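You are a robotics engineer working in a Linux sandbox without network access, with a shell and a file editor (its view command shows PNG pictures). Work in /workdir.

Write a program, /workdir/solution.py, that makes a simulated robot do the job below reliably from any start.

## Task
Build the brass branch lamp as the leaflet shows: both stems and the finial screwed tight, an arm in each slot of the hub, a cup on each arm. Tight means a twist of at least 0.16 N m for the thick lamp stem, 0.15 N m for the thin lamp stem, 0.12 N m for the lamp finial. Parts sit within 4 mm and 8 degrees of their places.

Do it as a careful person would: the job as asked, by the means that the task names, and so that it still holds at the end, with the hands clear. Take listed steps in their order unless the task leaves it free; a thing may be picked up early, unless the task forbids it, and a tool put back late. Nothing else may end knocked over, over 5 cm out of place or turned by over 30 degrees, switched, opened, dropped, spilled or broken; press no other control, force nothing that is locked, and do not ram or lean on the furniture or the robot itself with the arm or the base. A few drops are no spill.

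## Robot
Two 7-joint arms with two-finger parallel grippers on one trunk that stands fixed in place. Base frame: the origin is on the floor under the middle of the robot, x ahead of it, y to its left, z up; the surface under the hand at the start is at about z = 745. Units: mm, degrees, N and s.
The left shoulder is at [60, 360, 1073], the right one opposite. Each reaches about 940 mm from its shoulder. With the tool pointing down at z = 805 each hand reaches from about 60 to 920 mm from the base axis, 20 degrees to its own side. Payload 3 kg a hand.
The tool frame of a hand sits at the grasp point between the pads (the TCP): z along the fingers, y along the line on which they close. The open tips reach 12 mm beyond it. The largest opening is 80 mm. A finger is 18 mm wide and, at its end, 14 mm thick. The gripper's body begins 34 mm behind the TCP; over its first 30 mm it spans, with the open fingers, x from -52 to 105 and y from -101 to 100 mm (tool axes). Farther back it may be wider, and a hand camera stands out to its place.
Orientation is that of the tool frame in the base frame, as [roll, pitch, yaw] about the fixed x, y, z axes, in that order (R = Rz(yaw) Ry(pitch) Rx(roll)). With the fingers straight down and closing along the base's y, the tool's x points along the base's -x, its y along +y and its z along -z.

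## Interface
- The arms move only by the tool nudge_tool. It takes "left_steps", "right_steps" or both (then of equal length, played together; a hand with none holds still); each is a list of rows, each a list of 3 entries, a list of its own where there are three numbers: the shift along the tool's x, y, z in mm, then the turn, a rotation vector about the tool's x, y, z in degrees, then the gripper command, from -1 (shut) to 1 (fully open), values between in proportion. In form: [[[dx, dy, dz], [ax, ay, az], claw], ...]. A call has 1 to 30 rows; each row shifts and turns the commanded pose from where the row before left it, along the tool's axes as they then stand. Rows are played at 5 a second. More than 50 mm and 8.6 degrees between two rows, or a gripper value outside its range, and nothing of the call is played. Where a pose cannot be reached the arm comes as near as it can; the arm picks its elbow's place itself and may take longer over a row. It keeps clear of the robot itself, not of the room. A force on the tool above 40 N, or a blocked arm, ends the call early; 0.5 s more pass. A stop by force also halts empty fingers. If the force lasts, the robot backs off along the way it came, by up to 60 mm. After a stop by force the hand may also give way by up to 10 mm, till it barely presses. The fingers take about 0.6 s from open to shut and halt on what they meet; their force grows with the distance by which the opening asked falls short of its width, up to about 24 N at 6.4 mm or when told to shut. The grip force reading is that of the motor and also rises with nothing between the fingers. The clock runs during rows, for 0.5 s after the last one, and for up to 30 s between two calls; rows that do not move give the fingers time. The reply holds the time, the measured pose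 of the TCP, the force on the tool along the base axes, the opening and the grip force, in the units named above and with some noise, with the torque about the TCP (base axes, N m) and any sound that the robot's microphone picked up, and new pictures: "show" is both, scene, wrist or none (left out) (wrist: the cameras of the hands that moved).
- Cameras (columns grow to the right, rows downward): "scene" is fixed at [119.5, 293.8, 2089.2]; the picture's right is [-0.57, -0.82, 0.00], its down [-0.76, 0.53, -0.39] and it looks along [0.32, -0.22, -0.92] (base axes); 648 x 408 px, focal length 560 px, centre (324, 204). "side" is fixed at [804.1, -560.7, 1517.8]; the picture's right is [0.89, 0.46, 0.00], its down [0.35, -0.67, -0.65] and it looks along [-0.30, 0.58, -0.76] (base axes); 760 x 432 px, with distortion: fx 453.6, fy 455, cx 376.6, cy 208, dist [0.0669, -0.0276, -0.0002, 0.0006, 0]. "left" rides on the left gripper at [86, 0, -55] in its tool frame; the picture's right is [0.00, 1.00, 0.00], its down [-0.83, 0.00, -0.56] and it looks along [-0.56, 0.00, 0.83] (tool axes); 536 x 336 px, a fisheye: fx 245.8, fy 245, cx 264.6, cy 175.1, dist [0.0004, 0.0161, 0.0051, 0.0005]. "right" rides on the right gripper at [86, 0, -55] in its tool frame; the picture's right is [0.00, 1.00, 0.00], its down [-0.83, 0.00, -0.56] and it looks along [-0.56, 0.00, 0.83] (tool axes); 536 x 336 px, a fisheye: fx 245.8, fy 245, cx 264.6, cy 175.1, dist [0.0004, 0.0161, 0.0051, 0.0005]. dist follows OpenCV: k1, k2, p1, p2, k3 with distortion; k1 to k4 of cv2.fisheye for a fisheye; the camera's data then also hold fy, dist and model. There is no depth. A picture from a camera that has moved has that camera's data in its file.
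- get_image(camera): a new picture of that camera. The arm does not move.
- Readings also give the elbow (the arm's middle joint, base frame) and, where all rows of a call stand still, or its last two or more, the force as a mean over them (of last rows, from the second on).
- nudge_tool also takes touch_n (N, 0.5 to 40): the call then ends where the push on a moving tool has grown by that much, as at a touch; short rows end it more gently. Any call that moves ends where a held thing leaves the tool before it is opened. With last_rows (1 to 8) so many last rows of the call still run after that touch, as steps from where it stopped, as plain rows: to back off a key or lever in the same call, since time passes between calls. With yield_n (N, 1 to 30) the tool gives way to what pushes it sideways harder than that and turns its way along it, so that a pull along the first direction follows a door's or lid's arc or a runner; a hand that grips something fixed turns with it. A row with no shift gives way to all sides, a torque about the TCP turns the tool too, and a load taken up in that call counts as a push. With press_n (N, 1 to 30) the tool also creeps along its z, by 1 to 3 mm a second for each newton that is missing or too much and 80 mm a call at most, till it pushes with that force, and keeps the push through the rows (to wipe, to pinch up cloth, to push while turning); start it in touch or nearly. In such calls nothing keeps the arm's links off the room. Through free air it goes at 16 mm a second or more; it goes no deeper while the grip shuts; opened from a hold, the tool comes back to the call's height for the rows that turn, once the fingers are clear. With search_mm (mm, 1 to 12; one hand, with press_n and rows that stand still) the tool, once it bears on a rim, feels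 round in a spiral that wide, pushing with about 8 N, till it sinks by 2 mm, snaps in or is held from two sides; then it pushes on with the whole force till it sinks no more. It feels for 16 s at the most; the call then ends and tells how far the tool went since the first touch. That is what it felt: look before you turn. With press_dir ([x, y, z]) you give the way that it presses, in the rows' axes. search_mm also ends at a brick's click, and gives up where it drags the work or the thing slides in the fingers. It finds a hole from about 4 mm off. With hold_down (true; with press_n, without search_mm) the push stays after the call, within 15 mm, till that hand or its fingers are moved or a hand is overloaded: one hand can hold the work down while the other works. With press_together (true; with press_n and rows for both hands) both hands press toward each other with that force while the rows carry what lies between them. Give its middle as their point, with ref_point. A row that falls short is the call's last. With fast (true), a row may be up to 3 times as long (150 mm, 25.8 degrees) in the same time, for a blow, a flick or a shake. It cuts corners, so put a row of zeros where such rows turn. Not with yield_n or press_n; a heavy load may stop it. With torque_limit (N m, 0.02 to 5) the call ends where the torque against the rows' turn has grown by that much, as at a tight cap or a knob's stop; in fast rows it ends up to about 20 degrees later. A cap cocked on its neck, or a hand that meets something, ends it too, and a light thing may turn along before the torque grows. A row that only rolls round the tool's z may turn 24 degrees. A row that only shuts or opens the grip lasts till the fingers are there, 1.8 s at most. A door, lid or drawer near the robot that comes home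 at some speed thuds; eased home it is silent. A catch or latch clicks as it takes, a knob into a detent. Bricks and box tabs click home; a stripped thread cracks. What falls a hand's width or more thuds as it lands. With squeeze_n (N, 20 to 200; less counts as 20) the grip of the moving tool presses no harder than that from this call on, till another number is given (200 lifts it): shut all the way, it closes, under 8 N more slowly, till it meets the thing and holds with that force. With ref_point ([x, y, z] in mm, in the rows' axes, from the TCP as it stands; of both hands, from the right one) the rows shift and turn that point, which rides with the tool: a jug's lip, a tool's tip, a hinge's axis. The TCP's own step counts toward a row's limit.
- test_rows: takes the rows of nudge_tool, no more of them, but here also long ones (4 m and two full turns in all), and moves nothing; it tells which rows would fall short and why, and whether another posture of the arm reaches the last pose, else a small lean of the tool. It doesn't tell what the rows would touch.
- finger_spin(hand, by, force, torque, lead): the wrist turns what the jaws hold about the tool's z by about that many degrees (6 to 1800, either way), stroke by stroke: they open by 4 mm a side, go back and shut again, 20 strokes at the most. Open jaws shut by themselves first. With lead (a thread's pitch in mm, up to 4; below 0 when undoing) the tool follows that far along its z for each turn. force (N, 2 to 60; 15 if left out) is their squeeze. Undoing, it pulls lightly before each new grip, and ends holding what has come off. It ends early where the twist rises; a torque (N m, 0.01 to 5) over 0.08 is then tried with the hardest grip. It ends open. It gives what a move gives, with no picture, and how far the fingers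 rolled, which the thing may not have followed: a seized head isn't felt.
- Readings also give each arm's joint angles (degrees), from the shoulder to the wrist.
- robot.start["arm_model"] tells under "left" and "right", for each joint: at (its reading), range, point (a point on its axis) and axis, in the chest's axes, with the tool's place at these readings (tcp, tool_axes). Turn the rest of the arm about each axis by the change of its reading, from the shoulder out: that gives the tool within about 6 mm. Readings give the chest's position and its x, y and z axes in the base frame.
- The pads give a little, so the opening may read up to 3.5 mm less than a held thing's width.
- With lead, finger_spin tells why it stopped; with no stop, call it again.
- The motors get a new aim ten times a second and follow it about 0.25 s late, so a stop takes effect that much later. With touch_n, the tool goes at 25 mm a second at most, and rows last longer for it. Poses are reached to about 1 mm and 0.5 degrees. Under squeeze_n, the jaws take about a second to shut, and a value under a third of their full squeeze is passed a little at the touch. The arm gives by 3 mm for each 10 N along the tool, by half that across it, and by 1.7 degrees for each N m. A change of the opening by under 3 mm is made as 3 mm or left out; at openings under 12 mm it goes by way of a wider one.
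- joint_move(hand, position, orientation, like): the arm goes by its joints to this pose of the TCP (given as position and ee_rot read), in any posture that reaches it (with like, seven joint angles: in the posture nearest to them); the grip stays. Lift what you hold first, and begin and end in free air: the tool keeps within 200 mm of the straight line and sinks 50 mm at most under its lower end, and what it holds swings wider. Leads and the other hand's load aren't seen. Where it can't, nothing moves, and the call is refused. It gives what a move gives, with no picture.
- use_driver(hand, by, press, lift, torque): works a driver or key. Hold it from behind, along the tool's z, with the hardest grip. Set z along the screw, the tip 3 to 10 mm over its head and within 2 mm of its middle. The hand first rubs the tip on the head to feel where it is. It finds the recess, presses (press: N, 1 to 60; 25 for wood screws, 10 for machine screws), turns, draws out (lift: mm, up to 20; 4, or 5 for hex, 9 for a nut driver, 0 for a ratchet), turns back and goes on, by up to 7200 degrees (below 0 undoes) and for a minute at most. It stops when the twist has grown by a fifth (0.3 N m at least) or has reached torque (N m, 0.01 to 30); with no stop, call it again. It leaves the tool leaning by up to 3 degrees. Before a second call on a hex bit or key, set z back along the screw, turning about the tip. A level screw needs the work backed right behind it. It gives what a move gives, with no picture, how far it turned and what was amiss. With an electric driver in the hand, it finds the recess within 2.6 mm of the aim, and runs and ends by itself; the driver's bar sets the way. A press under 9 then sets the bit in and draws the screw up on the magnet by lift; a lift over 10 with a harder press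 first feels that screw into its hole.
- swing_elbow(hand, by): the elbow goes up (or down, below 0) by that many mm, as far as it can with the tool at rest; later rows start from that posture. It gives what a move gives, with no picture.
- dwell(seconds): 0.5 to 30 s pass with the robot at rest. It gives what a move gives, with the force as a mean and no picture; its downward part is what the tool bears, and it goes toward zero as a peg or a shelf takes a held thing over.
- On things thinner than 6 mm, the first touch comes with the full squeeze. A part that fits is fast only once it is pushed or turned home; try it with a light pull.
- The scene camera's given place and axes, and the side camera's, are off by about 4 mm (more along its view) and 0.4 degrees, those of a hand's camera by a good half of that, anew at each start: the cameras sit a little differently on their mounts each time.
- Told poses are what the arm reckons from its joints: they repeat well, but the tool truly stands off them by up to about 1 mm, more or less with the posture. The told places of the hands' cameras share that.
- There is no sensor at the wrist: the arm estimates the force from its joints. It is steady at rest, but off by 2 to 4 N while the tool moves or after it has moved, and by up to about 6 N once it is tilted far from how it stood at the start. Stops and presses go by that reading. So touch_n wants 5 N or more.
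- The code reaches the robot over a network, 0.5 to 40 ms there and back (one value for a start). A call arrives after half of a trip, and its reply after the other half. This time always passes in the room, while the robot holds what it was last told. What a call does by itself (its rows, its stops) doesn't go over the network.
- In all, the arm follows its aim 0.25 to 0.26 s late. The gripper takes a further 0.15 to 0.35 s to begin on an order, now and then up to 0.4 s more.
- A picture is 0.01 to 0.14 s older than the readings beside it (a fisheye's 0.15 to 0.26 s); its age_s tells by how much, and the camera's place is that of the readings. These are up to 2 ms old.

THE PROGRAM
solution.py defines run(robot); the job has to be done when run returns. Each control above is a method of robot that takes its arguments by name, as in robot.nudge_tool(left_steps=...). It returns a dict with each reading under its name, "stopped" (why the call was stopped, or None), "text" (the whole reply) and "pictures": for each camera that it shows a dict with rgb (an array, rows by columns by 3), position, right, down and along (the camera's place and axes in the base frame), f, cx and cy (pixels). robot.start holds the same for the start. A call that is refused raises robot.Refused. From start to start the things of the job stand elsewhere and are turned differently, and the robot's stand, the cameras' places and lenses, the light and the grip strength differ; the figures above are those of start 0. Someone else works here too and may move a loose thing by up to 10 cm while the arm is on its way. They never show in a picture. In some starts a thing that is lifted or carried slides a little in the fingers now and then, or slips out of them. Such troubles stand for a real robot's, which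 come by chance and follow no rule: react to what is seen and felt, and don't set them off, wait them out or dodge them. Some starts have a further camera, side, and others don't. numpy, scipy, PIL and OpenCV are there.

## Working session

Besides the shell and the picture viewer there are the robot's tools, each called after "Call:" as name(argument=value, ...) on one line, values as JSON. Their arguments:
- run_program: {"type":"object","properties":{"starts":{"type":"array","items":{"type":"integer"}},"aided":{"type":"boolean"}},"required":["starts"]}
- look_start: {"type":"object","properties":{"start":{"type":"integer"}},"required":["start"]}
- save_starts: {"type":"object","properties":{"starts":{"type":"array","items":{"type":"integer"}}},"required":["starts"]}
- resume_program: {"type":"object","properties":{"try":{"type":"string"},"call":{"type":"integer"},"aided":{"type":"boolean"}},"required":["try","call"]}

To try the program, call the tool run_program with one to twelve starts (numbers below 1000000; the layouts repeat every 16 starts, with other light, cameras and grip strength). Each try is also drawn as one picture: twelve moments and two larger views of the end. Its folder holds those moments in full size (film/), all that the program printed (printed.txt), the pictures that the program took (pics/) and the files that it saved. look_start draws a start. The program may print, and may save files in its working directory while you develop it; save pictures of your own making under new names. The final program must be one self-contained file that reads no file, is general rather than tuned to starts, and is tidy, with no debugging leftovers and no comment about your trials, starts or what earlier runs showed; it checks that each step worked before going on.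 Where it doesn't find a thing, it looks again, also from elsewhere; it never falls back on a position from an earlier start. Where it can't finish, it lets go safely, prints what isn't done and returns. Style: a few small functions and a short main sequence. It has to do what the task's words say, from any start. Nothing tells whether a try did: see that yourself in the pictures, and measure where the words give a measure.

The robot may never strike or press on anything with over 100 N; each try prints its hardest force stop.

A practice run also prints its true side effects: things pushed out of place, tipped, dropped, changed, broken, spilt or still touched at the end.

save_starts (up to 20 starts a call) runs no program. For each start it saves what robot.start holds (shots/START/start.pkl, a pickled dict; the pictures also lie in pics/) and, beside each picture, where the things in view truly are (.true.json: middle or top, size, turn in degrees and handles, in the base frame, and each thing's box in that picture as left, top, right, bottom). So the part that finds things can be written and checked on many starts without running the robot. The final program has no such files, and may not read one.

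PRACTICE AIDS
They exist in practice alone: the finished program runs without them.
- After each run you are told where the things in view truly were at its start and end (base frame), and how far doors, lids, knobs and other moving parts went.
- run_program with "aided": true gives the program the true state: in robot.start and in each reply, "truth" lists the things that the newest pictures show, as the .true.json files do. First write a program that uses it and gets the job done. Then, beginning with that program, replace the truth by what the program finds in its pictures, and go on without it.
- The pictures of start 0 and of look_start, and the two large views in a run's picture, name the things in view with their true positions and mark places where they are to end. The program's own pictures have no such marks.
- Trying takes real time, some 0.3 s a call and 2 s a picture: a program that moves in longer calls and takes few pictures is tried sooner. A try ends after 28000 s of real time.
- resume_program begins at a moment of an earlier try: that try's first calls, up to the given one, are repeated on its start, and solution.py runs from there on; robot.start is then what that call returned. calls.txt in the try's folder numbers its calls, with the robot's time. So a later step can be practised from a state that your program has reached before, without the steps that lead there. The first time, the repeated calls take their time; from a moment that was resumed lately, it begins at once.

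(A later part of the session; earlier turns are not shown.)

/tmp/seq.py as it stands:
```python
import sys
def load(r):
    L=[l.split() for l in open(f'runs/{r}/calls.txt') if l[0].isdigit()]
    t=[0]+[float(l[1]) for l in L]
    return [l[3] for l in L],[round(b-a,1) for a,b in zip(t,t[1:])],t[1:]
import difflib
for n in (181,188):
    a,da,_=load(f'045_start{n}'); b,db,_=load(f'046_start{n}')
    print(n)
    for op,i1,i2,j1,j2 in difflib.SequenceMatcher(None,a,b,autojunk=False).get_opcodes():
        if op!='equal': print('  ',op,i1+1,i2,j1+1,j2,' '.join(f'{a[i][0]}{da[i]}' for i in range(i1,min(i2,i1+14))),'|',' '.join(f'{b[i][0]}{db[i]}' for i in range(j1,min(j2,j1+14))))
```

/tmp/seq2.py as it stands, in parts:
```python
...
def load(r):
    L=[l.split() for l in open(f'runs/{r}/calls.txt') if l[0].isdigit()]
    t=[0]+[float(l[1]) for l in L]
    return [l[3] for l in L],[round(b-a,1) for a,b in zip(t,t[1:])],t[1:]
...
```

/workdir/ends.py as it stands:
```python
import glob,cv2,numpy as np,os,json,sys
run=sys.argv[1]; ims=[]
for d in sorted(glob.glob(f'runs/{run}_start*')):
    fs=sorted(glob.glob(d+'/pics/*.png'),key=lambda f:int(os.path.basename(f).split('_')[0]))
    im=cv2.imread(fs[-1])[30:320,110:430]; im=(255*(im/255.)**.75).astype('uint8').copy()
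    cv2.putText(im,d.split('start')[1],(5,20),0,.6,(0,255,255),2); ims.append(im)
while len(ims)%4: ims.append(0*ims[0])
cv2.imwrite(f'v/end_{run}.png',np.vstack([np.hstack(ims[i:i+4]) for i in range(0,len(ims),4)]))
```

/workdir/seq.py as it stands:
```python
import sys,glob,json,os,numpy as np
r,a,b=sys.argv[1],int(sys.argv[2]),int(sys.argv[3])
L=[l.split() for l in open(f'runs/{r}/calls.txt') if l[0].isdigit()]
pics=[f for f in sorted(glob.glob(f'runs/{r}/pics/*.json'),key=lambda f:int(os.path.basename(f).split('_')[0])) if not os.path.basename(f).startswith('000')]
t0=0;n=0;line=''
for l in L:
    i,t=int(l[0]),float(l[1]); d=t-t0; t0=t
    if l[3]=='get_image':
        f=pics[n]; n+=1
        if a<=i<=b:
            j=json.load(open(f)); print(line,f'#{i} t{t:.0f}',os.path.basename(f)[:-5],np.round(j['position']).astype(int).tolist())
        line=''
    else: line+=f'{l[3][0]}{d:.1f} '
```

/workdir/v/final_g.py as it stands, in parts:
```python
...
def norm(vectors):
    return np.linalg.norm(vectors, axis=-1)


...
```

Call:
run_program(starts=[212,213,214,215,216,217,218,219,220,221,222,223])

```text
start 212: the program ran to its end; ended at 1616 s after 741 calls; force stops 0; side effects: none; picture: runs/060_start212/film.png
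truly, at the start (base frame, mm): slotted lamp hub middle [597.0, -61.0, 764.0], turned 156.0 degrees; lamp arm middle [417.0, 283.0, 758.0], turned 120.0 degrees; lamp arm middle [486.0, 315.0, 778.0], turned 176.0 degrees; lamp arm middle [634.0, 333.0, 774.0], turned -40.0 degrees; lamp arm middle [462.0, 247.0, 758.0], turned -95.0 degrees; lamp arm middle [486.0, 149.0, 758.0], turned -149.0 degrees; wick cup middle [426.0, -167.0, 766.0], turned -157.0 degrees; wick cup middle [542.0, -149.0, 766.0], turned 69.0 degrees; wick cup middle [661.0, -164.0, 766.0], turned 123.0 degrees; wick cup middle [501.0, -271.0, 766.0], turned -90.0 degrees; wick cup middle [553.0, -232.0, 766.0], turned -76.0 degrees; top dish middle [522.0, 389.0, 765.0], turned 82.0 degrees; thick lamp stem middle [614.0, -272.0, 770.0], turned -52.0 degrees; thin lamp stem middle [531.0, -111.0, 800.0], turned -90.0 degrees; lamp finial middle [429.0, -47.0, 765.0], turned -178.0 degrees; lamp foot middle [591.0, 79.0, 773.0], turned -90.0 degrees
truly, at the end (base frame, mm): slotted lamp hub middle [590.0, 79.0, 856.0], turned -162.0 degrees; lamp arm middle [636.0, 112.0, 870.0], turned 36.0 degrees; lamp arm middle [572.0, 25.0, 870.0], turned -108.0 degrees; lamp arm middle [534.0, 79.0, 870.0], turned 180.0 degrees; lamp arm middle [573.0, 133.0, 870.0], turned 108.0 degrees; lamp arm middle [636.0, 45.0, 870.0], turned -37.0 degrees; wick cup middle [563.0, 166.0, 895.0], turned 170.0 degrees; wick cup middle [500.0, 80.0, 895.0], turned 125.0 degrees; wick cup middle [663.0, 25.0, 895.0], turned -91.0 degrees; wick cup middle [664.0, 132.0, 895.0], turned -91.0 degrees; wick cup middle [562.0, -7.0, 895.0], turned -126.0 degrees; top dish middle [590.0, 79.0, 941.0], turned 148.0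 degrees; thick lamp stem middle [590.0, 79.0, 830.0], turned -95.0 degrees; thin lamp stem middle [590.0, 79.0, 914.0], turned -141.0 degrees; lamp finial middle [590.0, 79.0, 977.0], turned -123.0 degrees; teacloth middle [595.0, 583.0, 768.0], its own corners [[562.0, 568.0, 745.0], [631.0, 512.0, 746.0], [675.0, 652.0, 746.0], [505.0, 635.0, 746.0]], 29% lying open
Setback: the hub is not where it was
Setback: the arm has slipped out
Setback: the arm was not handed over
The lamp is built.

start 213: the program ran to its end; ended at 1406 s after 639 calls; force stops 0; side effects: none; picture: runs/060_start213/film.png
truly, at the start (base frame, mm): slotted lamp hub middle [600.0, -84.0, 764.0], turned -139.0 degrees; lamp arm middle [428.0, 395.0, 755.0], turned -134.0 degrees; lamp arm middle [506.0, 277.0, 776.0], turned -90.0 degrees; lamp arm middle [561.0, 277.0, 776.0], turned -90.0 degrees; lamp arm middle [468.0, 169.0, 758.0], turned -114.0 degrees; lamp arm middle [671.0, 277.0, 776.0], turned -90.0 degrees; wick cup middle [433.0, -257.0, 766.0], turned -170.0 degrees; wick cup middle [625.0, -272.0, 766.0], turned 94.0 degrees; wick cup middle [420.0, -146.0, 766.0], turned 34.0 degrees; wick cup middle [504.0, -216.0, 766.0], turned -180.0 degrees; wick cup middle [628.0, -164.0, 766.0], turned 180.0 degrees; top dish middle [541.0, 409.0, 765.0], turned -90.0 degrees; thick lamp stem middle [510.0, -164.0, 770.0], turned 64.0 degrees; thin lamp stem middle [463.0, -35.0, 765.0], turned 142.0 degrees; lamp finial middle [481.0, -105.0, 765.0], turned -9.0 degrees; lamp foot middle [591.0, 79.0, 773.0], turned -90.0 degrees
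truly, at the end (base frame, mm): slotted lamp hub middle [592.0, 79.0, 856.0], turned 127.0 degrees; lamp arm middle [575.0, 25.0, 870.0], turned -107.0 degrees; lamp arm middle [638.0, 47.0, 870.0], turned -35.0 degrees; lamp arm middle [573.0, 133.0, 870.0], turned 109.0 degrees; lamp arm middle [637.0, 113.0, 870.0], turned 37.0 degrees; lamp arm middle [535.0, 78.0, 870.0], turned -179.0 degrees; wick cup middle [664.0, 134.0, 895.0], turned 161.0 degrees; wick cup middle [666.0, 27.0, 895.0], turned 128.0 degrees; wick cup middle [562.0, 165.0, 895.0], turned 17.0 degrees; wick cup middle [501.0, 77.0, 895.0], turned -166.0 degrees; wick cup middle [566.0, -8.0, 895.0], turned -90.0 degrees; top dish middle [592.0, 79.0, 941.0], turned -28.0 degrees; thick lamp stem middle [592.0, 79.0, 830.0], turned 51.0 degrees; thin lamp stem middle [592.0, 79.0, 914.0], turned -70.0 degrees; lamp finial middle [592.0, 79.0, 977.0], turned 34.0 degrees; teacloth middle [595.0, 583.0, 768.0], its own corners [[562.0, 568.0, 745.0], [631.0, 512.0, 746.0], [675.0, 652.0, 746.0], [505.0, 635.0, 746.0]], 29% lying open
The lamp is built.

start 214: the program ran to its end; ended at 1466 s after 682 calls; force stops 0; side effects: none; picture: runs/060_start214/film.png
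truly, at the start (base frame, mm): slotted lamp hub middle [651.0, -122.0, 764.0], turned 92.0 degrees; lamp arm middle [458.0, 125.0, 754.0], turned -1.0 degrees; lamp arm middle [695.0, 320.0, 758.0], turned -4.0 degrees; lamp arm middle [474.0, 53.0, 758.0], turned -85.0 degrees; lamp arm middle [666.0, 227.0, 776.0], turned -90.0 degrees; lamp arm middle [721.0, 227.0, 776.0], turned -90.0 degrees; wick cup middle [462.0, -206.0, 766.0], turned 14.0 degrees; wick cup middle [591.0, -241.0, 766.0], turned -90.0 degrees; wick cup middle [703.0, -220.0, 766.0], turned 149.0 degrees; wick cup middle [472.0, -297.0, 766.0], turned -138.0 degrees; wick cup middle [631.0, -321.0, 766.0], turned -90.0 degrees; top dish middle [510.0, 380.0, 765.0], turned -16.0 degrees; thick lamp stem middle [555.0, -292.0, 770.0], turned 100.0 degrees; thin lamp stem middle [676.0, -336.0, 765.0], turned 110.0 degrees; lamp finial middle [525.0, -177.0, 765.0], turned 56.0 degrees; lamp foot middle [641.0, 29.0, 773.0], turned -90.0 degrees
truly, at the end (base frame, mm): slotted lamp hub middle [641.0, 31.0, 856.0], turned 125.0 degrees; lamp arm middle [688.0, 64.0, 870.0], turned 35.0 degrees; lamp arm middle [623.0, -22.0, 870.0], turned -109.0 degrees; lamp arm middle [687.0, -2.0, 870.0], turned -37.0 degrees; lamp arm middle [624.0, 85.0, 870.0], turned 107.0 degrees; lamp arm middle [585.0, 32.0, 870.0], turned 179.0 degrees; wick cup middle [614.0, 118.0, 895.0], turned 18.0 degrees; wick cup middle [612.0, -55.0, 895.0], turned -90.0 degrees; wick cup middle [715.0, -22.0, 895.0], turned -56.0 degrees; wick cup middle [715.0, 84.0, 895.0], turned 123.0 degrees; wick cup middle [550.0, 33.0, 895.0], turned 163.0 degrees; top dish middle [641.0, 32.0, 941.0], turned -126.0 degrees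; thick lamp stem middle [641.0, 31.0, 830.0], turned -89.0 degrees; thin lamp stem middle [641.0, 31.0, 914.0], turned -95.0 degrees; lamp finial middle [641.0, 31.0, 977.0], turned 64.0 degrees; teacloth middle [645.0, 533.0, 768.0], its own corners [[612.0, 518.0, 745.0], [681.0, 462.0, 746.0], [725.0, 602.0, 746.0], [555.0, 584.0, 746.0]], 29% lying open
Setback: the dish is not where it was
The lamp is built.

start 215: the program ran to its end; ended at 2702 s after 1434 calls; force stops 0; side effects: none; picture: runs/060_start215/film.png
truly, at the start (base frame, mm): slotted lamp hub middle [707.0, -79.0, 764.0], turned 45.0 degrees; lamp arm middle [514.0, 225.0, 755.0], turned 36.0 degrees; lamp arm middle [606.0, 277.0, 776.0], turned -90.0 degrees; lamp arm middle [528.0, 177.0, 758.0], turned -99.0 degrees; lamp arm middle [798.0, 431.0, 758.0], turned -140.0 degrees; lamp arm middle [814.0, 264.0, 758.0], turned 117.0 degrees; wick cup middle [535.0, -194.0, 766.0], turned 92.0 degrees; wick cup middle [641.0, -191.0, 766.0], turned -90.0 degrees; wick cup middle [729.0, -166.0, 766.0], turned -25.0 degrees; wick cup middle [564.0, -288.0, 766.0], turned 163.0 degrees; wick cup middle [689.0, -289.0, 766.0], turned -6.0 degrees; top dish middle [578.0, 436.0, 765.0], turned 50.0 degrees; thick lamp stem middle [637.0, -234.0, 770.0], turned 91.0 degrees; thin lamp stem middle [605.0, -42.0, 765.0], turned 45.0 degrees; lamp finial middle [609.0, -101.0, 765.0], turned 141.0 degrees; lamp foot middle [691.0, 79.0, 773.0], turned -90.0 degrees
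truly, at the end (base frame, mm): slotted lamp hub middle [643.0, 100.0, 856.0], turned 114.0 degrees; lamp arm middle [681.0, 58.0, 870.0], turned -48.0 degrees; lamp arm middle [637.0, 156.0, 870.0], turned 96.0 degrees; lamp arm middle [695.0, 123.0, 870.0], turned 24.0 degrees; lamp arm middle [615.0, 51.0, 870.0], turned -120.0 degrees; lamp arm middle [587.0, 112.0, 870.0], turned 168.0 degrees; wick cup middle [598.0, 21.0, 895.0], turned -139.0 degrees; wick cup middle [704.0, 33.0, 895.0], turned -173.0 degrees; wick cup middle [554.0, 119.0, 895.0], turned -100.0 degrees; wick cup middle [633.0, 190.0, 895.0], turned 74.0 degrees; wick cup middle [726.0, 138.0, 895.0], turned -29.0 degrees; top dish middle [642.0, 100.0, 941.0], turned 100.0 degrees; thick lamp stem middle [643.0, 100.0, 830.0], turned -98.0 degrees; thin lamp stem middle [643.0, 100.0, 914.0], turned -80.0 degrees; lamp finial middle [643.0, 100.0, 977.0], turned -160.0 degrees; teacloth middle [695.0, 583.0, 768.0], its own corners [[662.0, 568.0, 745.0], [731.0, 512.0, 746.0], [775.0, 652.0, 746.0], [605.0, 634.0, 746.0]], 28% lying open
Setback: the arm was not gripped
Setback: the arm has slipped out
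Setback: the cup has slipped out
Setback: there is no room to grip the cup
Setback: one cup lay under the branches
Setback: the arm was not handed over
Setback: the cup is not where it was
The lamp is built.

start 216: the program ran to its end; ended at 1360 s after 608 calls; force stops 0; side effects: none; picture: runs/060_start216/film.png
truly, at the start (base frame, mm): slotted lamp hub middle [705.0, -218.0, 764.0], turned -171.0 degrees; lamp arm middle [465.0, 149.0, 756.0], turned 46.0 degrees; lamp arm middle [739.0, 365.0, 758.0], turned -91.0 degrees; lamp arm middle [517.0, 7.0, 758.0], turned 171.0 degrees; lamp arm middle [487.0, 117.0, 757.0], turned 44.0 degrees; lamp arm middle [721.0, 227.0, 776.0], turned -90.0 degrees; wick cup middle [554.0, -148.0, 766.0], turned -20.0 degrees; wick cup middle [504.0, -332.0, 766.0], turned 49.0 degrees; wick cup middle [462.0, -162.0, 766.0], turned -106.0 degrees; wick cup middle [471.0, -231.0, 766.0], turned -87.0 degrees; wick cup middle [631.0, -321.0, 766.0], turned -90.0 degrees; top dish middle [539.0, 379.0, 765.0], turned -36.0 degrees; thick lamp stem middle [521.0, -101.0, 798.0], turned -90.0 degrees; thin lamp stem middle [673.0, -346.0, 765.0], turned 0.0 degrees; lamp finial middle [580.0, -225.0, 765.0], turned 82.0 degrees; lamp foot middle [641.0, 29.0, 773.0], turned -90.0 degrees
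truly, at the end (base frame, mm): slotted lamp hub middle [641.0, 29.0, 856.0], turned -18.0 degrees; lamp arm middle [686.0, -4.0, 870.0], turned -36.0 degrees; lamp arm middle [623.0, -25.0, 870.0], turned -108.0 degrees; lamp arm middle [687.0, 63.0, 870.0], turned 36.0 degrees; lamp arm middle [623.0, 83.0, 870.0], turned 108.0 degrees; lamp arm middle [584.0, 30.0, 870.0], turned 180.0 degrees; wick cup middle [714.0, -25.0, 895.0], turned 91.0 degrees; wick cup middle [550.0, 30.0, 895.0], turned 56.0 degrees; wick cup middle [613.0, 116.0, 895.0], turned -54.0 degrees; wick cup middle [714.0, 83.0, 895.0], turned -127.0 degrees; wick cup middle [613.0, -57.0, 895.0], turned -126.0 degrees; top dish middle [640.0, 30.0, 941.0], turned -127.0 degrees; thick lamp stem middle [640.0, 29.0, 830.0], turned -53.0 degrees; thin lamp stem middle [640.0, 29.0, 914.0], turned -91.0 degrees; lamp finial middle [640.0, 29.0, 977.0], turned 45.0 degrees; teacloth middle [645.0, 533.0, 768.0], its own corners [[612.0, 518.0, 745.0], [681.0, 462.0, 746.0], [725.0, 602.0, 746.0], [555.0, 585.0, 746.0]], 29% lying open
Setback: the left arm was stopped on its way
The lamp is built.

start 217: the program ran to its end; ended at 1397 s after 635 calls; force stops 0; side effects: none; picture: runs/060_start217/film.png
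truly, at the start (base frame, mm): slotted lamp hub middle [741.0, -142.0, 764.0], turned -31.0 degrees; lamp arm middle [532.0, 168.0, 758.0], turned 127.0 degrees; lamp arm middle [606.0, 177.0, 776.0], turned -90.0 degrees; lamp arm middle [661.0, 177.0, 776.0], turned -90.0 degrees; lamp arm middle [716.0, 177.0, 776.0], turned -90.0 degrees; lamp arm middle [771.0, 177.0, 776.0], turned -90.0 degrees; wick cup middle [549.0, -309.0, 766.0], turned 79.0 degrees; wick cup middle [762.0, -351.0, 766.0], turned -88.0 degrees; wick cup middle [721.0, -291.0, 766.0], turned -90.0 degrees; wick cup middle [622.0, -287.0, 766.0], turned -107.0 degrees; wick cup middle [618.0, -142.0, 766.0], turned 170.0 degrees; top dish middle [627.0, 337.0, 765.0], turned -179.0 degrees; thick lamp stem middle [571.0, -151.0, 798.0], turned -90.0 degrees; thin lamp stem middle [603.0, -391.0, 765.0], turned 171.0 degrees; lamp finial middle [757.0, -300.0, 765.0], turned -148.0 degrees; lamp foot middle [691.0, -21.0, 773.0], turned -90.0 degrees
truly, at the end (base frame, mm): slotted lamp hub middle [648.0, -22.0, 856.0], turned -159.0 degrees; lamp arm middle [692.0, 14.0, 870.0], turned 39.0 degrees; lamp arm middle [696.0, -52.0, 870.0], turned -33.0 degrees; lamp arm middle [634.0, -77.0, 870.0], turned -104.0 degrees; lamp arm middle [628.0, 31.0, 870.0], turned 111.0 degrees; lamp arm middle [592.0, -26.0, 870.0], turned -177.0 degrees; wick cup middle [616.0, 62.0, 895.0], turned -15.0 degrees; wick cup middle [725.0, -71.0, 895.0], turned 50.0 degrees; wick cup middle [558.0, -28.0, 895.0], turned 166.0 degrees; wick cup middle [718.0, 36.0, 895.0], turned -90.0 degrees; wick cup middle [626.0, -110.0, 895.0], turned 167.0 degrees; top dish middle [648.0, -22.0, 941.0],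 turned 79.0 degrees; thick lamp stem middle [649.0, -22.0, 830.0], turned -76.0 degrees; thin lamp stem middle [649.0, -22.0, 914.0], turned -68.0 degrees; lamp finial middle [649.0, -22.0, 977.0], turned -128.0 degrees; teacloth middle [695.0, 483.0, 768.0], its own corners [[662.0, 468.0, 745.0], [731.0, 412.0, 746.0], [775.0, 552.0, 746.0], [605.0, 535.0, 746.0]], 29% lying open
The lamp is built.

start 218: the program ran to its end; ended at 1402 s after 645 calls; force stops 0; side effects: none; picture: runs/060_start218/film.png
truly, at the start (base frame, mm): slotted lamp hub middle [603.0, -135.0, 764.0], turned -81.0 degrees; lamp arm middle [451.0, 227.0, 776.0], turned -90.0 degrees; lamp arm middle [524.0, 290.0, 758.0], turned -46.0 degrees; lamp arm middle [460.0, 110.0, 758.0], turned 170.0 degrees; lamp arm middle [616.0, 227.0, 776.0], turned -90.0 degrees; lamp arm middle [702.0, 301.0, 758.0], turned -96.0 degrees; wick cup middle [415.0, -299.0, 766.0], turned 100.0 degrees; wick cup middle [541.0, -241.0, 766.0], turned -90.0 degrees; wick cup middle [670.0, -284.0, 766.0], turned -155.0 degrees; wick cup middle [501.0, -321.0, 766.0], turned -90.0 degrees; wick cup middle [518.0, -99.0, 766.0], turned 179.0 degrees; top dish middle [506.0, 379.0, 765.0], turned 86.0 degrees; thick lamp stem middle [453.0, -202.0, 770.0], turned -70.0 degrees; thin lamp stem middle [605.0, -274.0, 765.0], turned 6.0 degrees; lamp finial middle [638.0, -222.0, 765.0], turned 176.0 degrees; lamp foot middle [591.0, 29.0, 773.0], turned -90.0 degrees
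truly, at the end (base frame, mm): slotted lamp hub middle [591.0, 30.0, 856.0], turned 126.0 degrees; lamp arm middle [637.0, -4.0, 870.0], turned -36.0 degrees; lamp arm middle [573.0, -24.0, 870.0], turned -108.0 degrees; lamp arm middle [637.0, 63.0, 870.0], turned 36.0 degrees; lamp arm middle [574.0, 84.0, 870.0], turned 108.0 degrees; lamp arm middle [534.0, 30.0, 870.0], turned 180.0 degrees; wick cup middle [664.0, 83.0, 895.0], turned -55.0 degrees; wick cup middle [563.0, 116.0, 895.0], turned 162.0 degrees; wick cup middle [500.0, 30.0, 895.0], turned -163.0 degrees; wick cup middle [563.0, -57.0, 895.0], turned -89.0 degrees; wick cup middle [664.0, -24.0, 895.0], turned -54.0 degrees; top dish middle [591.0, 30.0, 941.0], turned 150.0 degrees; thick lamp stem middle [591.0, 30.0, 830.0], turned -98.0 degrees; thin lamp stem middle [591.0, 30.0, 914.0], turned -116.0 degrees; lamp finial middle [591.0, 30.0, 977.0], turned 48.0 degrees; teacloth middle [595.0, 533.0, 768.0], its own corners [[562.0, 518.0, 745.0], [631.0, 462.0, 746.0], [675.0, 602.0, 746.0], [505.0, 585.0, 746.0]], 29% lying open
Setback: the thick stem is not where it was
The lamp is built.

start 219: the program ran to its end; ended at 1616 s after 748 calls; force stops 0; side effects: none; picture: runs/060_start219/film.png
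truly, at the start (base frame, mm): slotted lamp hub middle [718.0, -152.0, 764.0], turned -67.0 degrees; lamp arm middle [513.0, 274.0, 756.0], turned 84.0 degrees; lamp arm middle [540.0, 214.0, 767.0], turned -133.0 degrees; lamp arm middle [518.0, 143.0, 756.0], turned -4.0 degrees; lamp arm middle [716.0, 227.0, 776.0], turned -90.0 degrees; lamp arm middle [771.0, 227.0, 776.0], turned -90.0 degrees; wick cup middle [523.0, -169.0, 766.0], turned 80.0 degrees; wick cup middle [654.0, -304.0, 766.0], turned -161.0 degrees; wick cup middle [762.0, -234.0, 766.0], turned -127.0 degrees; wick cup middle [567.0, -323.0, 766.0], turned 65.0 degrees; wick cup middle [752.0, -315.0, 766.0], turned 125.0 degrees; top dish middle [596.0, 366.0, 765.0], turned -111.0 degrees; thick lamp stem middle [571.0, -101.0, 798.0], turned -90.0 degrees; thin lamp stem middle [631.0, -161.0, 800.0], turned -90.0 degrees; lamp finial middle [612.0, -92.0, 765.0], turned 39.0 degrees; green parts board middle [671.0, 29.0, 759.0], turned -90.0 degrees
truly, at the end (base frame, mm): slotted lamp hub middle [645.0, 33.0, 856.0], turned 120.0 degrees; lamp arm middle [687.0, -4.0, 870.0], turned -42.0 degrees; lamp arm middle [633.0, 89.0, 870.0], turned 102.0 degrees; lamp arm middle [694.0, 62.0, 870.0], turned 30.0 degrees; lamp arm middle [622.0, -19.0, 870.0], turned -114.0 degrees; lamp arm middle [588.0, 39.0, 870.0], turned 175.0 degrees; wick cup middle [625.0, 122.0, 895.0], turned 90.0 degrees; wick cup middle [554.0, 42.0, 895.0], turned -167.0 degrees; wick cup middle [608.0, -50.0, 895.0], turned -60.0 degrees; wick cup middle [723.0, 80.0, 895.0], turned -98.0 degrees; wick cup middle [713.0, -27.0, 895.0], turned -131.0 degrees; top dish middle [645.0, 33.0, 941.0], turned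 144.0 degrees; thick lamp stem middle [645.0, 33.0, 830.0], turned -32.0 degrees; thin lamp stem middle [645.0, 33.0, 914.0], turned -90.0 degrees; lamp finial middle [645.0, 33.0, 977.0], turned -140.0 degrees; teacloth middle [695.0, 533.0, 768.0], its own corners [[662.0, 518.0, 745.0], [731.0, 462.0, 746.0], [775.0, 602.0, 746.0], [605.0, 585.0, 746.0]], 29% lying open
Setback: the thin stem has slipped out
Setback: the arm has slipped out
The lamp is built.

start 220: the program ran to its end; ended at 1419 s after 634 calls; force stops 0; side effects: none; picture: runs/060_start220/film.png
truly, at the start (base frame, mm): slotted lamp hub middle [592.0, -41.0, 764.0], turned 166.0 degrees; lamp arm middle [459.0, 142.0, 758.0], turned -123.0 degrees; lamp arm middle [424.0, 320.0, 757.0], turned -25.0 degrees; lamp arm middle [561.0, 327.0, 776.0], turned -90.0 degrees; lamp arm middle [616.0, 327.0, 776.0], turned -90.0 degrees; lamp arm middle [690.0, 358.0, 767.0], turned -125.0 degrees; wick cup middle [540.0, -160.0, 766.0], turned 67.0 degrees; wick cup middle [417.0, -212.0, 766.0], turned -157.0 degrees; wick cup middle [667.0, -230.0, 766.0], turned 128.0 degrees; wick cup middle [499.0, -233.0, 766.0], turned 134.0 degrees; wick cup middle [630.0, -153.0, 766.0], turned -54.0 degrees; top dish middle [524.0, 452.0, 765.0], turned -154.0 degrees; thick lamp stem middle [475.0, 0.0, 770.0], turned 66.0 degrees; thin lamp stem middle [674.0, -64.0, 765.0], turned 12.0 degrees; lamp finial middle [444.0, -73.0, 765.0], turned 37.0 degrees; lamp foot middle [591.0, 129.0, 773.0], turned -90.0 degrees
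truly, at the end (base frame, mm): slotted lamp hub middle [589.0, 130.0, 856.0], turned -18.0 degrees; lamp arm middle [635.0, 97.0, 870.0], turned -36.0 degrees; lamp arm middle [571.0, 77.0, 870.0], turned -108.0 degrees; lamp arm middle [572.0, 185.0, 870.0], turned 108.0 degrees; lamp arm middle [635.0, 164.0, 870.0], turned 36.0 degrees; lamp arm middle [532.0, 131.0, 870.0], turned 180.0 degrees; wick cup middle [498.0, 131.0, 895.0], turned 52.0 degrees; wick cup middle [562.0, 217.0, 895.0], turned 149.0 degrees; wick cup middle [662.0, 77.0, 895.0], turned -162.0 degrees; wick cup middle [662.0, 184.0, 895.0], turned 124.0 degrees; wick cup middle [560.0, 44.0, 895.0], turned 24.0 degrees; top dish middle [589.0, 131.0, 941.0], turned -97.0 degrees; thick lamp stem middle [589.0, 130.0, 830.0], turned -20.0 degrees; thin lamp stem middle [589.0, 130.0, 914.0], turned 50.0 degrees; lamp finial middle [589.0, 130.0, 977.0], turned 80.0 degrees; teacloth middle [595.0, 633.0, 768.0], its own corners [[562.0, 618.0, 745.0], [631.0, 562.0, 746.0], [675.0, 702.0, 746.0], [505.0, 685.0, 746.0]], 29% lying open
Setback: the thick stem is not where it was
The lamp is built.

start 221: the program ran to its end; ended at 1432 s after 653 calls; force stops 0; side effects: none; picture: runs/060_start221/film.png
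truly, at the start (base frame, mm): slotted lamp hub middle [625.0, -1.0, 764.0], turned -25.0 degrees; lamp arm middle [565.0, 324.0, 758.0], turned 67.0 degrees; lamp arm middle [476.0, 140.0, 758.0], turned -51.0 degrees; lamp arm middle [536.0, 207.0, 758.0], turned 162.0 degrees; lamp arm middle [489.0, 466.0, 758.0], turned -56.0 degrees; lamp arm middle [693.0, 386.0, 758.0], turned -65.0 degrees; wick cup middle [465.0, -127.0, 766.0], turned -1.0 degrees; wick cup middle [591.0, -141.0, 766.0], turned -90.0 degrees; wick cup middle [703.0, -96.0, 766.0], turned -131.0 degrees; wick cup middle [546.0, -195.0, 766.0], turned -109.0 degrees; wick cup middle [692.0, -226.0, 766.0], turned -98.0 degrees; top dish middle [557.0, 472.0, 765.0], turned 73.0 degrees; thick lamp stem middle [497.0, 7.0, 770.0], turned 160.0 degrees; thin lamp stem middle [546.0, -56.0, 765.0], turned 61.0 degrees; lamp finial middle [634.0, -213.0, 765.0], turned -167.0 degrees; lamp foot middle [641.0, 129.0, 773.0], turned -90.0 degrees
truly, at the end (base frame, mm): slotted lamp hub middle [642.0, 130.0, 856.0], turned 108.0 degrees; lamp arm middle [588.0, 147.0, 870.0], turned 162.0 degrees; lamp arm middle [696.0, 147.0, 870.0], turned 18.0 degrees; lamp arm middle [642.0, 186.0, 870.0], turned 90.0 degrees; lamp arm middle [675.0, 84.0, 870.0], turned -54.0 degrees; lamp arm middle [608.0, 84.0, 870.0], turned -126.0 degrees; wick cup middle [642.0, 221.0, 895.0], turned -76.0 degrees; wick cup middle [555.0, 158.0, 895.0], turned -108.0 degrees; wick cup middle [588.0, 56.0, 895.0], turned -70.0 degrees; wick cup middle [728.0, 158.0, 895.0], turned -144.0 degrees; wick cup middle [696.0, 56.0, 895.0], turned -37.0 degrees; top dish middle [642.0, 130.0, 941.0], turned 60.0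 degrees; thick lamp stem middle [642.0, 129.0, 830.0], turned -90.0 degrees; thin lamp stem middle [642.0, 129.0, 914.0], turned 131.0 degrees; lamp finial middle [642.0, 129.0, 977.0], turned -131.0 degrees; teacloth middle [645.0, 633.0, 768.0], its own corners [[612.0, 618.0, 745.0], [681.0, 562.0, 746.0], [725.0, 702.0, 746.0], [555.0, 684.0, 746.0]], 29% lying open
Setback: the cup is not where it was
The lamp is built.

start 222: the program ran to its end; ended at 1475 s after 693 calls; force stops 0; side effects: none; picture: runs/060_start222/film.png
truly, at the start (base frame, mm): slotted lamp hub middle [663.0, -46.0, 764.0], turned -65.0 degrees; lamp arm middle [420.0, 213.0, 767.0], turned 97.0 degrees; lamp arm middle [417.0, 132.0, 757.0], turned -57.0 degrees; lamp arm middle [518.0, 279.0, 758.0], turned 9.0 degrees; lamp arm middle [616.0, 277.0, 776.0], turned -90.0 degrees; lamp arm middle [671.0, 277.0, 776.0], turned -90.0 degrees; wick cup middle [440.0, -201.0, 766.0], turned -179.0 degrees; wick cup middle [574.0, -178.0, 766.0], turned 53.0 degrees; wick cup middle [659.0, -179.0, 766.0], turned 45.0 degrees; wick cup middle [475.0, -290.0, 766.0], turned 127.0 degrees; wick cup middle [581.0, -271.0, 766.0], turned -90.0 degrees; top dish middle [527.0, 398.0, 765.0], turned -27.0 degrees; thick lamp stem middle [516.0, -38.0, 770.0], turned -121.0 degrees; thin lamp stem middle [593.0, -110.0, 765.0], turned 38.0 degrees; lamp finial middle [664.0, -270.0, 765.0], turned 172.0 degrees; lamp foot middle [591.0, 79.0, 773.0], turned -90.0 degrees
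truly, at the end (base frame, mm): slotted lamp hub middle [590.0, 78.0, 856.0], turned 17.0 degrees; lamp arm middle [635.0, 43.0, 870.0], turned -37.0 degrees; lamp arm middle [636.0, 110.0, 870.0], turned 35.0 degrees; lamp arm middle [571.0, 24.0, 870.0], turned -109.0 degrees; lamp arm middle [573.0, 132.0, 870.0], turned 107.0 degrees; lamp arm middle [533.0, 78.0, 870.0], turned 179.0 degrees; wick cup middle [563.0, 164.0, 895.0], turned -164.0 degrees; wick cup middle [499.0, 79.0, 895.0], turned -91.0 degrees; wick cup middle [662.0, 23.0, 895.0], turned -163.0 degrees; wick cup middle [664.0, 130.0, 895.0], turned 18.0 degrees; wick cup middle [560.0, -8.0, 895.0], turned -53.0 degrees; top dish middle [590.0, 77.0, 941.0], turned -132.0 degrees; thick lamp stem middle [590.0, 77.0, 830.0], turned -90.0 degrees; thin lamp stem middle [590.0, 78.0, 914.0], turned -93.0 degrees; lamp finial middle [590.0, 78.0, 977.0], turned -134.0 degrees; teacloth middle [595.0, 583.0, 768.0], its own corners [[562.0, 568.0, 745.0], [631.0, 512.0, 746.0], [675.0, 652.0, 746.0], [505.0, 635.0, 746.0]], 29% lying open
The lamp is built.

start 223: the program ran to its end; ended at 1489 s after 693 calls; force stops 0; side effects: none; picture: runs/060_start223/film.png
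truly, at the start (base frame, mm): slotted lamp hub middle [585.0, -103.0, 764.0], turned 3.0 degrees; lamp arm middle [479.0, 161.0, 758.0], turned 134.0 degrees; lamp arm middle [556.0, 227.0, 776.0], turned -90.0 degrees; lamp arm middle [611.0, 227.0, 776.0], turned -90.0 degrees; lamp arm middle [688.0, 289.0, 758.0], turned 107.0 degrees; lamp arm middle [468.0, 116.0, 756.0], turned -27.0 degrees; wick cup middle [470.0, -339.0, 766.0], turned 165.0 degrees; wick cup middle [696.0, -239.0, 766.0], turned -109.0 degrees; wick cup middle [710.0, -164.0, 766.0], turned -8.0 degrees; wick cup middle [597.0, -183.0, 766.0], turned -97.0 degrees; wick cup middle [687.0, -323.0, 766.0], turned 55.0 degrees; top dish middle [591.0, 359.0, 765.0], turned -90.0 degrees; thick lamp stem middle [518.0, -178.0, 770.0], turned 127.0 degrees; thin lamp stem middle [628.0, -245.0, 765.0], turned 130.0 degrees; lamp finial middle [472.0, -276.0, 765.0], turned 104.0 degrees; lamp foot middle [641.0, 29.0, 773.0], turned -90.0 degrees
truly, at the end (base frame, mm): slotted lamp hub middle [640.0, 29.0, 856.0], turned -90.0 degrees; lamp arm middle [623.0, -25.0, 870.0], turned -108.0 degrees; lamp arm middle [687.0, -5.0, 870.0], turned -36.0 degrees; lamp arm middle [623.0, 82.0, 870.0], turned 108.0 degrees; lamp arm middle [584.0, 28.0, 870.0], turned -180.0 degrees; lamp arm middle [686.0, 62.0, 870.0], turned 36.0 degrees; wick cup middle [714.0, 83.0, 895.0], turned -19.0 degrees; wick cup middle [714.0, -25.0, 895.0], turned -53.0 degrees; wick cup middle [613.0, -58.0, 895.0], turned -17.0 degrees; wick cup middle [612.0, 115.0, 895.0], turned -125.0 degrees; wick cup middle [550.0, 28.0, 895.0], turned -18.0 degrees; top dish middle [640.0, 29.0, 941.0], turned 154.0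 degrees; thick lamp stem middle [640.0, 28.0, 830.0], turned 65.0 degrees; thin lamp stem middle [640.0, 28.0, 914.0], turned 85.0 degrees; lamp finial middle [640.0, 28.0, 977.0], turned 49.0 degrees; teacloth middle [645.0, 533.0, 768.0], its own corners [[612.0, 518.0, 745.0], [681.0, 462.0, 746.0], [725.0, 602.0, 746.0], [555.0, 585.0, 746.0]], 29% lying open
Setback: the arm has slipped out
Setback: the cup has slipped out
The lamp is built.
```

```bash
cd /workdir; python3 ends.py 060; cmp solution.py v/final_g.py && cmp solution.py runs/060_start223/solution.py && echo same file; python3 - <<'E'
import numpy as np
D={212:((590,79,-162),[(636,112,36),(572,25,-108),(534,79,180),(573,133,108),(636,45,-37)],[(563,166),(500,80),(663,25),(664,132),(562,-7)],(591,79)),
213:((592,79,127),[(575,25,-107),(638,47,-35),(573,133,109),(637,113,37),(535,78,-179)],[(664,134),(666,27),(562,165),(501,77),(566,-8)],(591,79)),
214:((641,31,125),[(688,64,35),(623,-22,-109),(687,-2,-37),(624,85,107),(585,32,179)],[(614,118),(612,-55),(715,-22),(715,84),(550,33)],(641,29)),
215:((643,100,114),[(681,58,-48),(637,156,96),(695,123,24),(615,51,-120),(587,112,168)],[(598,21),(704,33),(554,119),(633,190),(726,138)],(691,79)),
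216:((641,29,-18),[(686,-4,-36),(623,-25,-108),(687,63,36),(623,83,108),(584,30,180)],[(714,-25),(550,30),(613,116),(714,83),(613,-57)],(641,29)),
217:((648,-22,-159),[(692,14,39),(696,-52,-33),(634,-77,-104),(628,31,111),(592,-26,-177)],[(616,62),(725,-71),(558,-28),(718,36),(626,-110)],(691,-21)),
218:((591,30,126),[(637,-4,-36),(573,-24,-108),(637,63,36),(574,84,108),(534,30,180)],[(664,83),(563,116),(500,30),(563,-57),(664,-24)],(591,29)),
219:((645,33,120),[(687,-4,-42),(633,89,102),(694,62,30),(622,-19,-114),(588,39,175)],[(625,122),(554,42),(608,-50),(723,80),(713,-27)],(691,29)),
220:((589,130,-18),[(635,97,-36),(571,77,-108),(572,185,108),(635,164,36),(532,131,180)],[(498,131),(562,217),(662,77),(662,184),(560,44)],(591,129)),
221:((642,130,108),[(588,147,162),(696,147,18),(642,186,90),(675,84,-54),(608,84,-126)],[(642,221),(555,158),(588,56),(728,158),(696,56)],(641,129)),
222:((590,78,17),[(635,43,-37),(636,110,35),(571,24,-109),(573,132,107),(533,78,179)],[(563,164),(499,79),(662,23),(664,130),(560,-8)],(591,79)),
223:((640,29,-90),[(623,-25,-108),(687,-5,-36),(623,82,108),(584,28,-180),(686,62,36)],[(714,83),(714,-25),(613,-58),(612,115),(550,28)],(641,29))}
for s,(h,A,C,f) in D.items():
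    ang=np.radians(h[2]-18+72*np.arange(5)); u=np.c_[np.cos(ang),np.sin(ang)]; c=np.array(h[:2])
    e=lambda P,r:max(min(np.linalg.norm(np.array(p[:2])-q) for p in P) for q in c+r*u)
    print(s,'arm %.1f mm %.0f deg, cup %.1f mm, lamp moved %.0f mm'%(e(A,56.5),max(abs((a[2]-h[2]+18+36)%72-36) for a in A),e(C,90.5),np.linalg.norm(c-f)))
E
```

```text
same file
212 arm 0.8 mm 1 deg, cup 1.3 mm, lamp moved 1 mm
213 arm 0.8 mm 0 deg, cup 0.7 mm, lamp moved 1 mm
214 arm 1.3 mm 0 deg, cup 2.3 mm, lamp moved 2 mm
215 arm 0.8 mm 0 deg, cup 1.2 mm, lamp moved 52 mm
216 arm 1.1 mm 0 deg, cup 1.1 mm, lamp moved 0 mm
217 arm 1.1 mm 1 deg, cup 1.5 mm, lamp moved 43 mm
218 arm 0.8 mm 0 deg, cup 0.9 mm, lamp moved 1 mm
219 arm 0.8 mm 1 deg, cup 1.8 mm, lamp moved 46 mm
220 arm 1.3 mm 0 deg, cup 1.3 mm, lamp moved 2 mm
221 arm 0.8 mm 0 deg, cup 1.1 mm, lamp moved 1 mm
222 arm 34.9 mm 36 deg, cup 56.1 mm, lamp moved 1 mm
223 arm 1.5 mm 0 deg, cup 1.3 mm, lamp moved 1 mm
```

View /workdir/v/end_060.png

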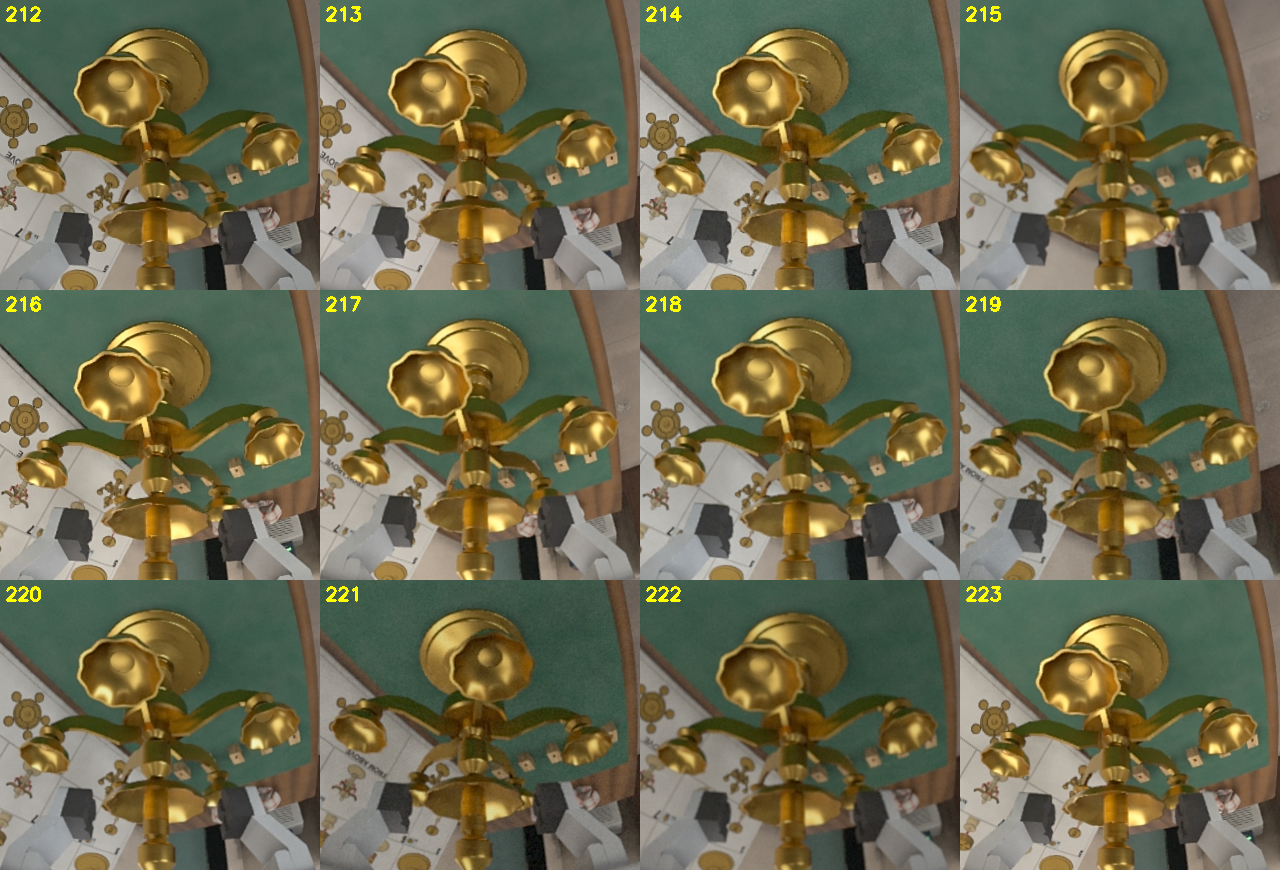

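```bash
cd /workdir; grep -n -i -B1 -A3 "^HUB\|^SLOTS\|^IN_SLOTS" src/b_shapes.py | cut -c1-200; sed -n '/^class Shape/,/^def /p' src/b_shapes.py | head -50; for n in 0 1 2 3 4 5 6 7 8 9 10 11 12 13 14 15; do python3 - $n <<'E'
import sys,glob,json
for f in sorted(glob.glob(f'/workdir/shots/{sys.argv[1]}/pics/*.true.json')):
    d=json.load(open(f)); d=d if isinstance(d,list) else d.get('things',d)
    h=[t for t in d if 'hub' in json.dumps(t)]
    if h: print(sys.argv[1],json.dumps(h[0])[:260]); break
E
done
```

```text
89-              seat=32, entry=9, thread=5, twist=0.16)
90:HUB = Shape("hub", lathe([(29.8, 0), (29.8, 20), (28.1, 21.7)], 40),
91-            (0, 0, 11), leaning(0, 180), [(turn(Z, yaw) @ shift(z=16) @ DOWN, 60) for yaw in (0, 36)] + across(6, 60, 180),
92-            seating=2, step=72, seat=60, entry=30)
93-THIN = Shape("thin stem", lathe([(11.9, 0), (11.9, 10.5), (7.2, 16.5), (12.2, 23.7), (12.2, 43.5), (6.1, 52.1), (11, 59.3),
--
123-
124:SLOTS = Outline(list(apply(yaws(72), box((15.2, 24.8), (-2.05, 2.05), [22]))), dark=True)
125:HUB.outlines.append(SLOTS)
126:IN_SLOTS = yaws(72) @ shift(58, 0, 25.2)   # the poses of the arms on the hub
127-FOOT_SPOT = np.array([20, 0])   # where the foot stands, from the board's middle
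128-RACK = shift(np.arange(-120, 101, 55), 235, 0)   # the blocks that hold arms, from the board's middle
129-IN_RACK = RACK @ turn(Z, -90) @ shift(38, 0, 22.7) @ turn(Y, 2)
class Shape(Outline):
    """A kind of part.

    rests:   its attitudes when it lies about; core is a point well inside it
    grasps:  poses of the tool on it and the widths there; seating counts the first ones, which may seat it
    step:    the turn about its axis after which it looks the same
    seat:    how far above its carrier it sits; entry is how far its tip goes into or over the carrier
    thread:  how far it is then screwed down; twist is the torque that it needs, in N m
    """

    def __init__(self, name, pieces, core, rests, grasps, seating=1, step=30, seat=0, entry=0, tip=(0, 0, 0),
                 thread=0, twist=0):
        super().__init__(pieces)
        self.name, self.core, self.rests, self.step = name, np.array(core, float), rests, step
        self.seat, self.entry, self.tip, self.thread, self.twist = seat, entry, np.array(tip), thread, twist
        self.cloud, self.turns = skin(pieces, 3.5), yaws(step)
        self.grasps, self.widths = (np.array(column) for column in zip(*grasps))
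        self.seating = np.arange(len(grasps)) < seating


def leaning(*angles):
0 {"name": "slotted lamp hub", "centre": [741.0, -61.0, 764.0], "size": [60.0, 59.0, 22.0], "yaw": -90.0, "tilt": 0, "foot_top_z": [753.0, 775.0], "box": [135, 206, 170, 238]}
1 {"name": "slotted lamp hub", "centre": [765.0, -100.0, 764.0], "size": [60.0, 59.0, 22.0], "yaw": -170.0, "tilt": 0, "foot_top_z": [753.0, 775.0], "box": [84, 162, 118, 198]}
2 {"name": "slotted lamp hub", "centre": [524.0, -46.0, 764.0], "size": [60.0, 59.0, 22.0], "yaw": -16.0, "tilt": 0, "foot_top_z": [753.0, 775.0], "box": [65, 111, 103, 153]}
3 {"name": "slotted lamp hub", "centre": [641.0, -61.0, 764.0], "size": [60.0, 59.0, 22.0], "yaw": -90.0, "tilt": 0, "foot_top_z": [753.0, 775.0], "box": [114, 105, 149, 141]}
4 {"name": "slotted lamp hub", "centre": [597.0, -61.0, 764.0], "size": [60.0, 59.0, 22.0], "yaw": 156.0, "tilt": 0, "foot_top_z": [753.0, 775.0], "box": [58, 43, 105, 94]}
5 {"name": "slotted lamp hub", "centre": [600.0, -84.0, 764.0], "size": [60.0, 59.0, 22.0], "yaw": -139.0, "tilt": 0, "foot_top_z": [753.0, 775.0], "box": [61, 67, 98, 108]}
6 {"name": "slotted lamp hub", "centre": [651.0, -122.0, 764.0], "size": [60.0, 59.0, 22.0], "yaw": 92.0, "tilt": 0, "foot_top_z": [753.0, 775.0], "box": [73, 80, 114, 126]}
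7 {"name": "slotted lamp hub", "centre": [707.0, -79.0, 764.0], "size": [60.0, 59.0, 22.0], "yaw": 45.0, "tilt": 0, "foot_top_z": [753.0, 775.0], "box": [86, 99, 122, 139]}
8 {"name": "slotted lamp hub", "centre": [705.0, -218.0, 764.0], "size": [60.0, 59.0, 22.0], "yaw": -171.0, "tilt": 0, "foot_top_z": [753.0, 775.0], "box": [72, 178, 99, 207]}
9 {"name": "slotted lamp hub", "centre": [741.0, -142.0, 764.0], "size": [60.0, 59.0, 22.0], "yaw": -31.0, "tilt": 0, "foot_top_z": [753.0, 775.0], "box": [143, 212, 175, 241]}
10 {"name": "slotted lamp hub", "centre": [603.0, -135.0, 764.0], "size": [60.0, 59.0, 22.0], "yaw": -81.0, "tilt": 0, "foot_top_z": [753.0, 775.0], "box": [136, 150, 173, 186]}
11 {"name": "slotted lamp hub", "centre": [718.0, -152.0, 764.0], "size": [60.0, 59.0, 22.0], "yaw": -67.0, "tilt": 0, "foot_top_z": [753.0, 775.0], "box": [84, 155, 119, 193]}
12 {"name": "slotted lamp hub", "centre": [592.0, -41.0, 764.0], "size": [60.0, 59.0, 22.0], "yaw": 166.0, "tilt": 0, "foot_top_z": [753.0, 775.0], "box": [79, 52, 118, 94]}
13 {"name": "slotted lamp hub", "centre": [625.0, -1.0, 764.0], "size": [60.0, 59.0, 22.0], "yaw": -25.0, "tilt": 0, "foot_top_z": [753.0, 775.0], "box": [124, 106, 167, 149]}
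14 {"name": "slotted lamp hub", "centre": [663.0, -46.0, 764.0], "size": [60.0, 59.0, 22.0], "yaw": -65.0, "tilt": 0, "foot_top_z": [753.0, 775.0], "box": [88, 132, 120, 168]}
15 {"name": "slotted lamp hub", "centre": [585.0, -103.0, 764.0], "size": [60.0, 59.0, 22.0], "yaw": 3.0, "tilt": 0, "foot_top_z": [753.0, 775.0], "box": [137, 143, 175, 181]}
```

```bash
cd /workdir; python3 seq.py 060_start222 55 135 | cut -c1-150; ls runs | grep -E "start(14|30|46|62|78|94|110|126|142|158|174|190|206|222)$"
```

```text
n1.4 j3.7  #55 t96 069_left [718, 302, 844]
n4.2  #57 t101 071_left [718, 302, 844]
n1.3 n1.3 n2.5 n0.7  #62 t107 077_left [718, 302, 844]
n2.3 j2.5 n0.7 f65.9 f25.3 n1.6 n3.5 n0.9 n1.1 j2.3 j1.0  #74 t214 092_right [579, -62, 883]
n1.5 n2.3 n1.9 n1.2  #79 t222 098_right [578, -60, 856]
j4.0 j2.8 n2.7 j1.2 j1.9 n3.9  #86 t238 106_right [528, 23, 1045]
 #87 t239 107_left [514, 200, 907]
n2.5 n2.5 n1.6 n1.0 n1.1  #93 t248 114_right [528, -36, 1045]
 #94 t249 115_left [531, 140, 894]
j5.2 j2.7 j1.9  #98 t259 120_left [677, 143, 997]
n1.7 j4.2  #101 t265 123_right [770, -102, 925]
n4.1  #103 t270 125_right [770, -102, 925]
 #104 t270 126_left [678, 80, 952]
n1.4 n1.5 n1.2 n2.5 n1.0  #110 t278 133_right [770, -102, 925]
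 #111 t279 134_left [677, 80, 940]
n2.7 n1.2 n0.8 n1.8  #116 t286 139_left [680, 79, 930]
 #117 t286 140_right [770, -102, 925]
n2.2 j3.0 j3.3  #121 t295 145_right [513, -170, 879]
n1.5 n4.6 n1.1 n1.1  #126 t304 151_right [514, -171, 855]
j5.7 j1.0 n3.3 j1.1 j2.7  #132 t318 157_right [596, -118, 838]
 #133 t318 158_left [646, -111, 1071]
004_start14
005_start14
010_start14
020_start14
026_start30
034_start46
037_start110
038_start126
040_start142
042_start174
045_start190
046_start190
055_start206
060_start222
```

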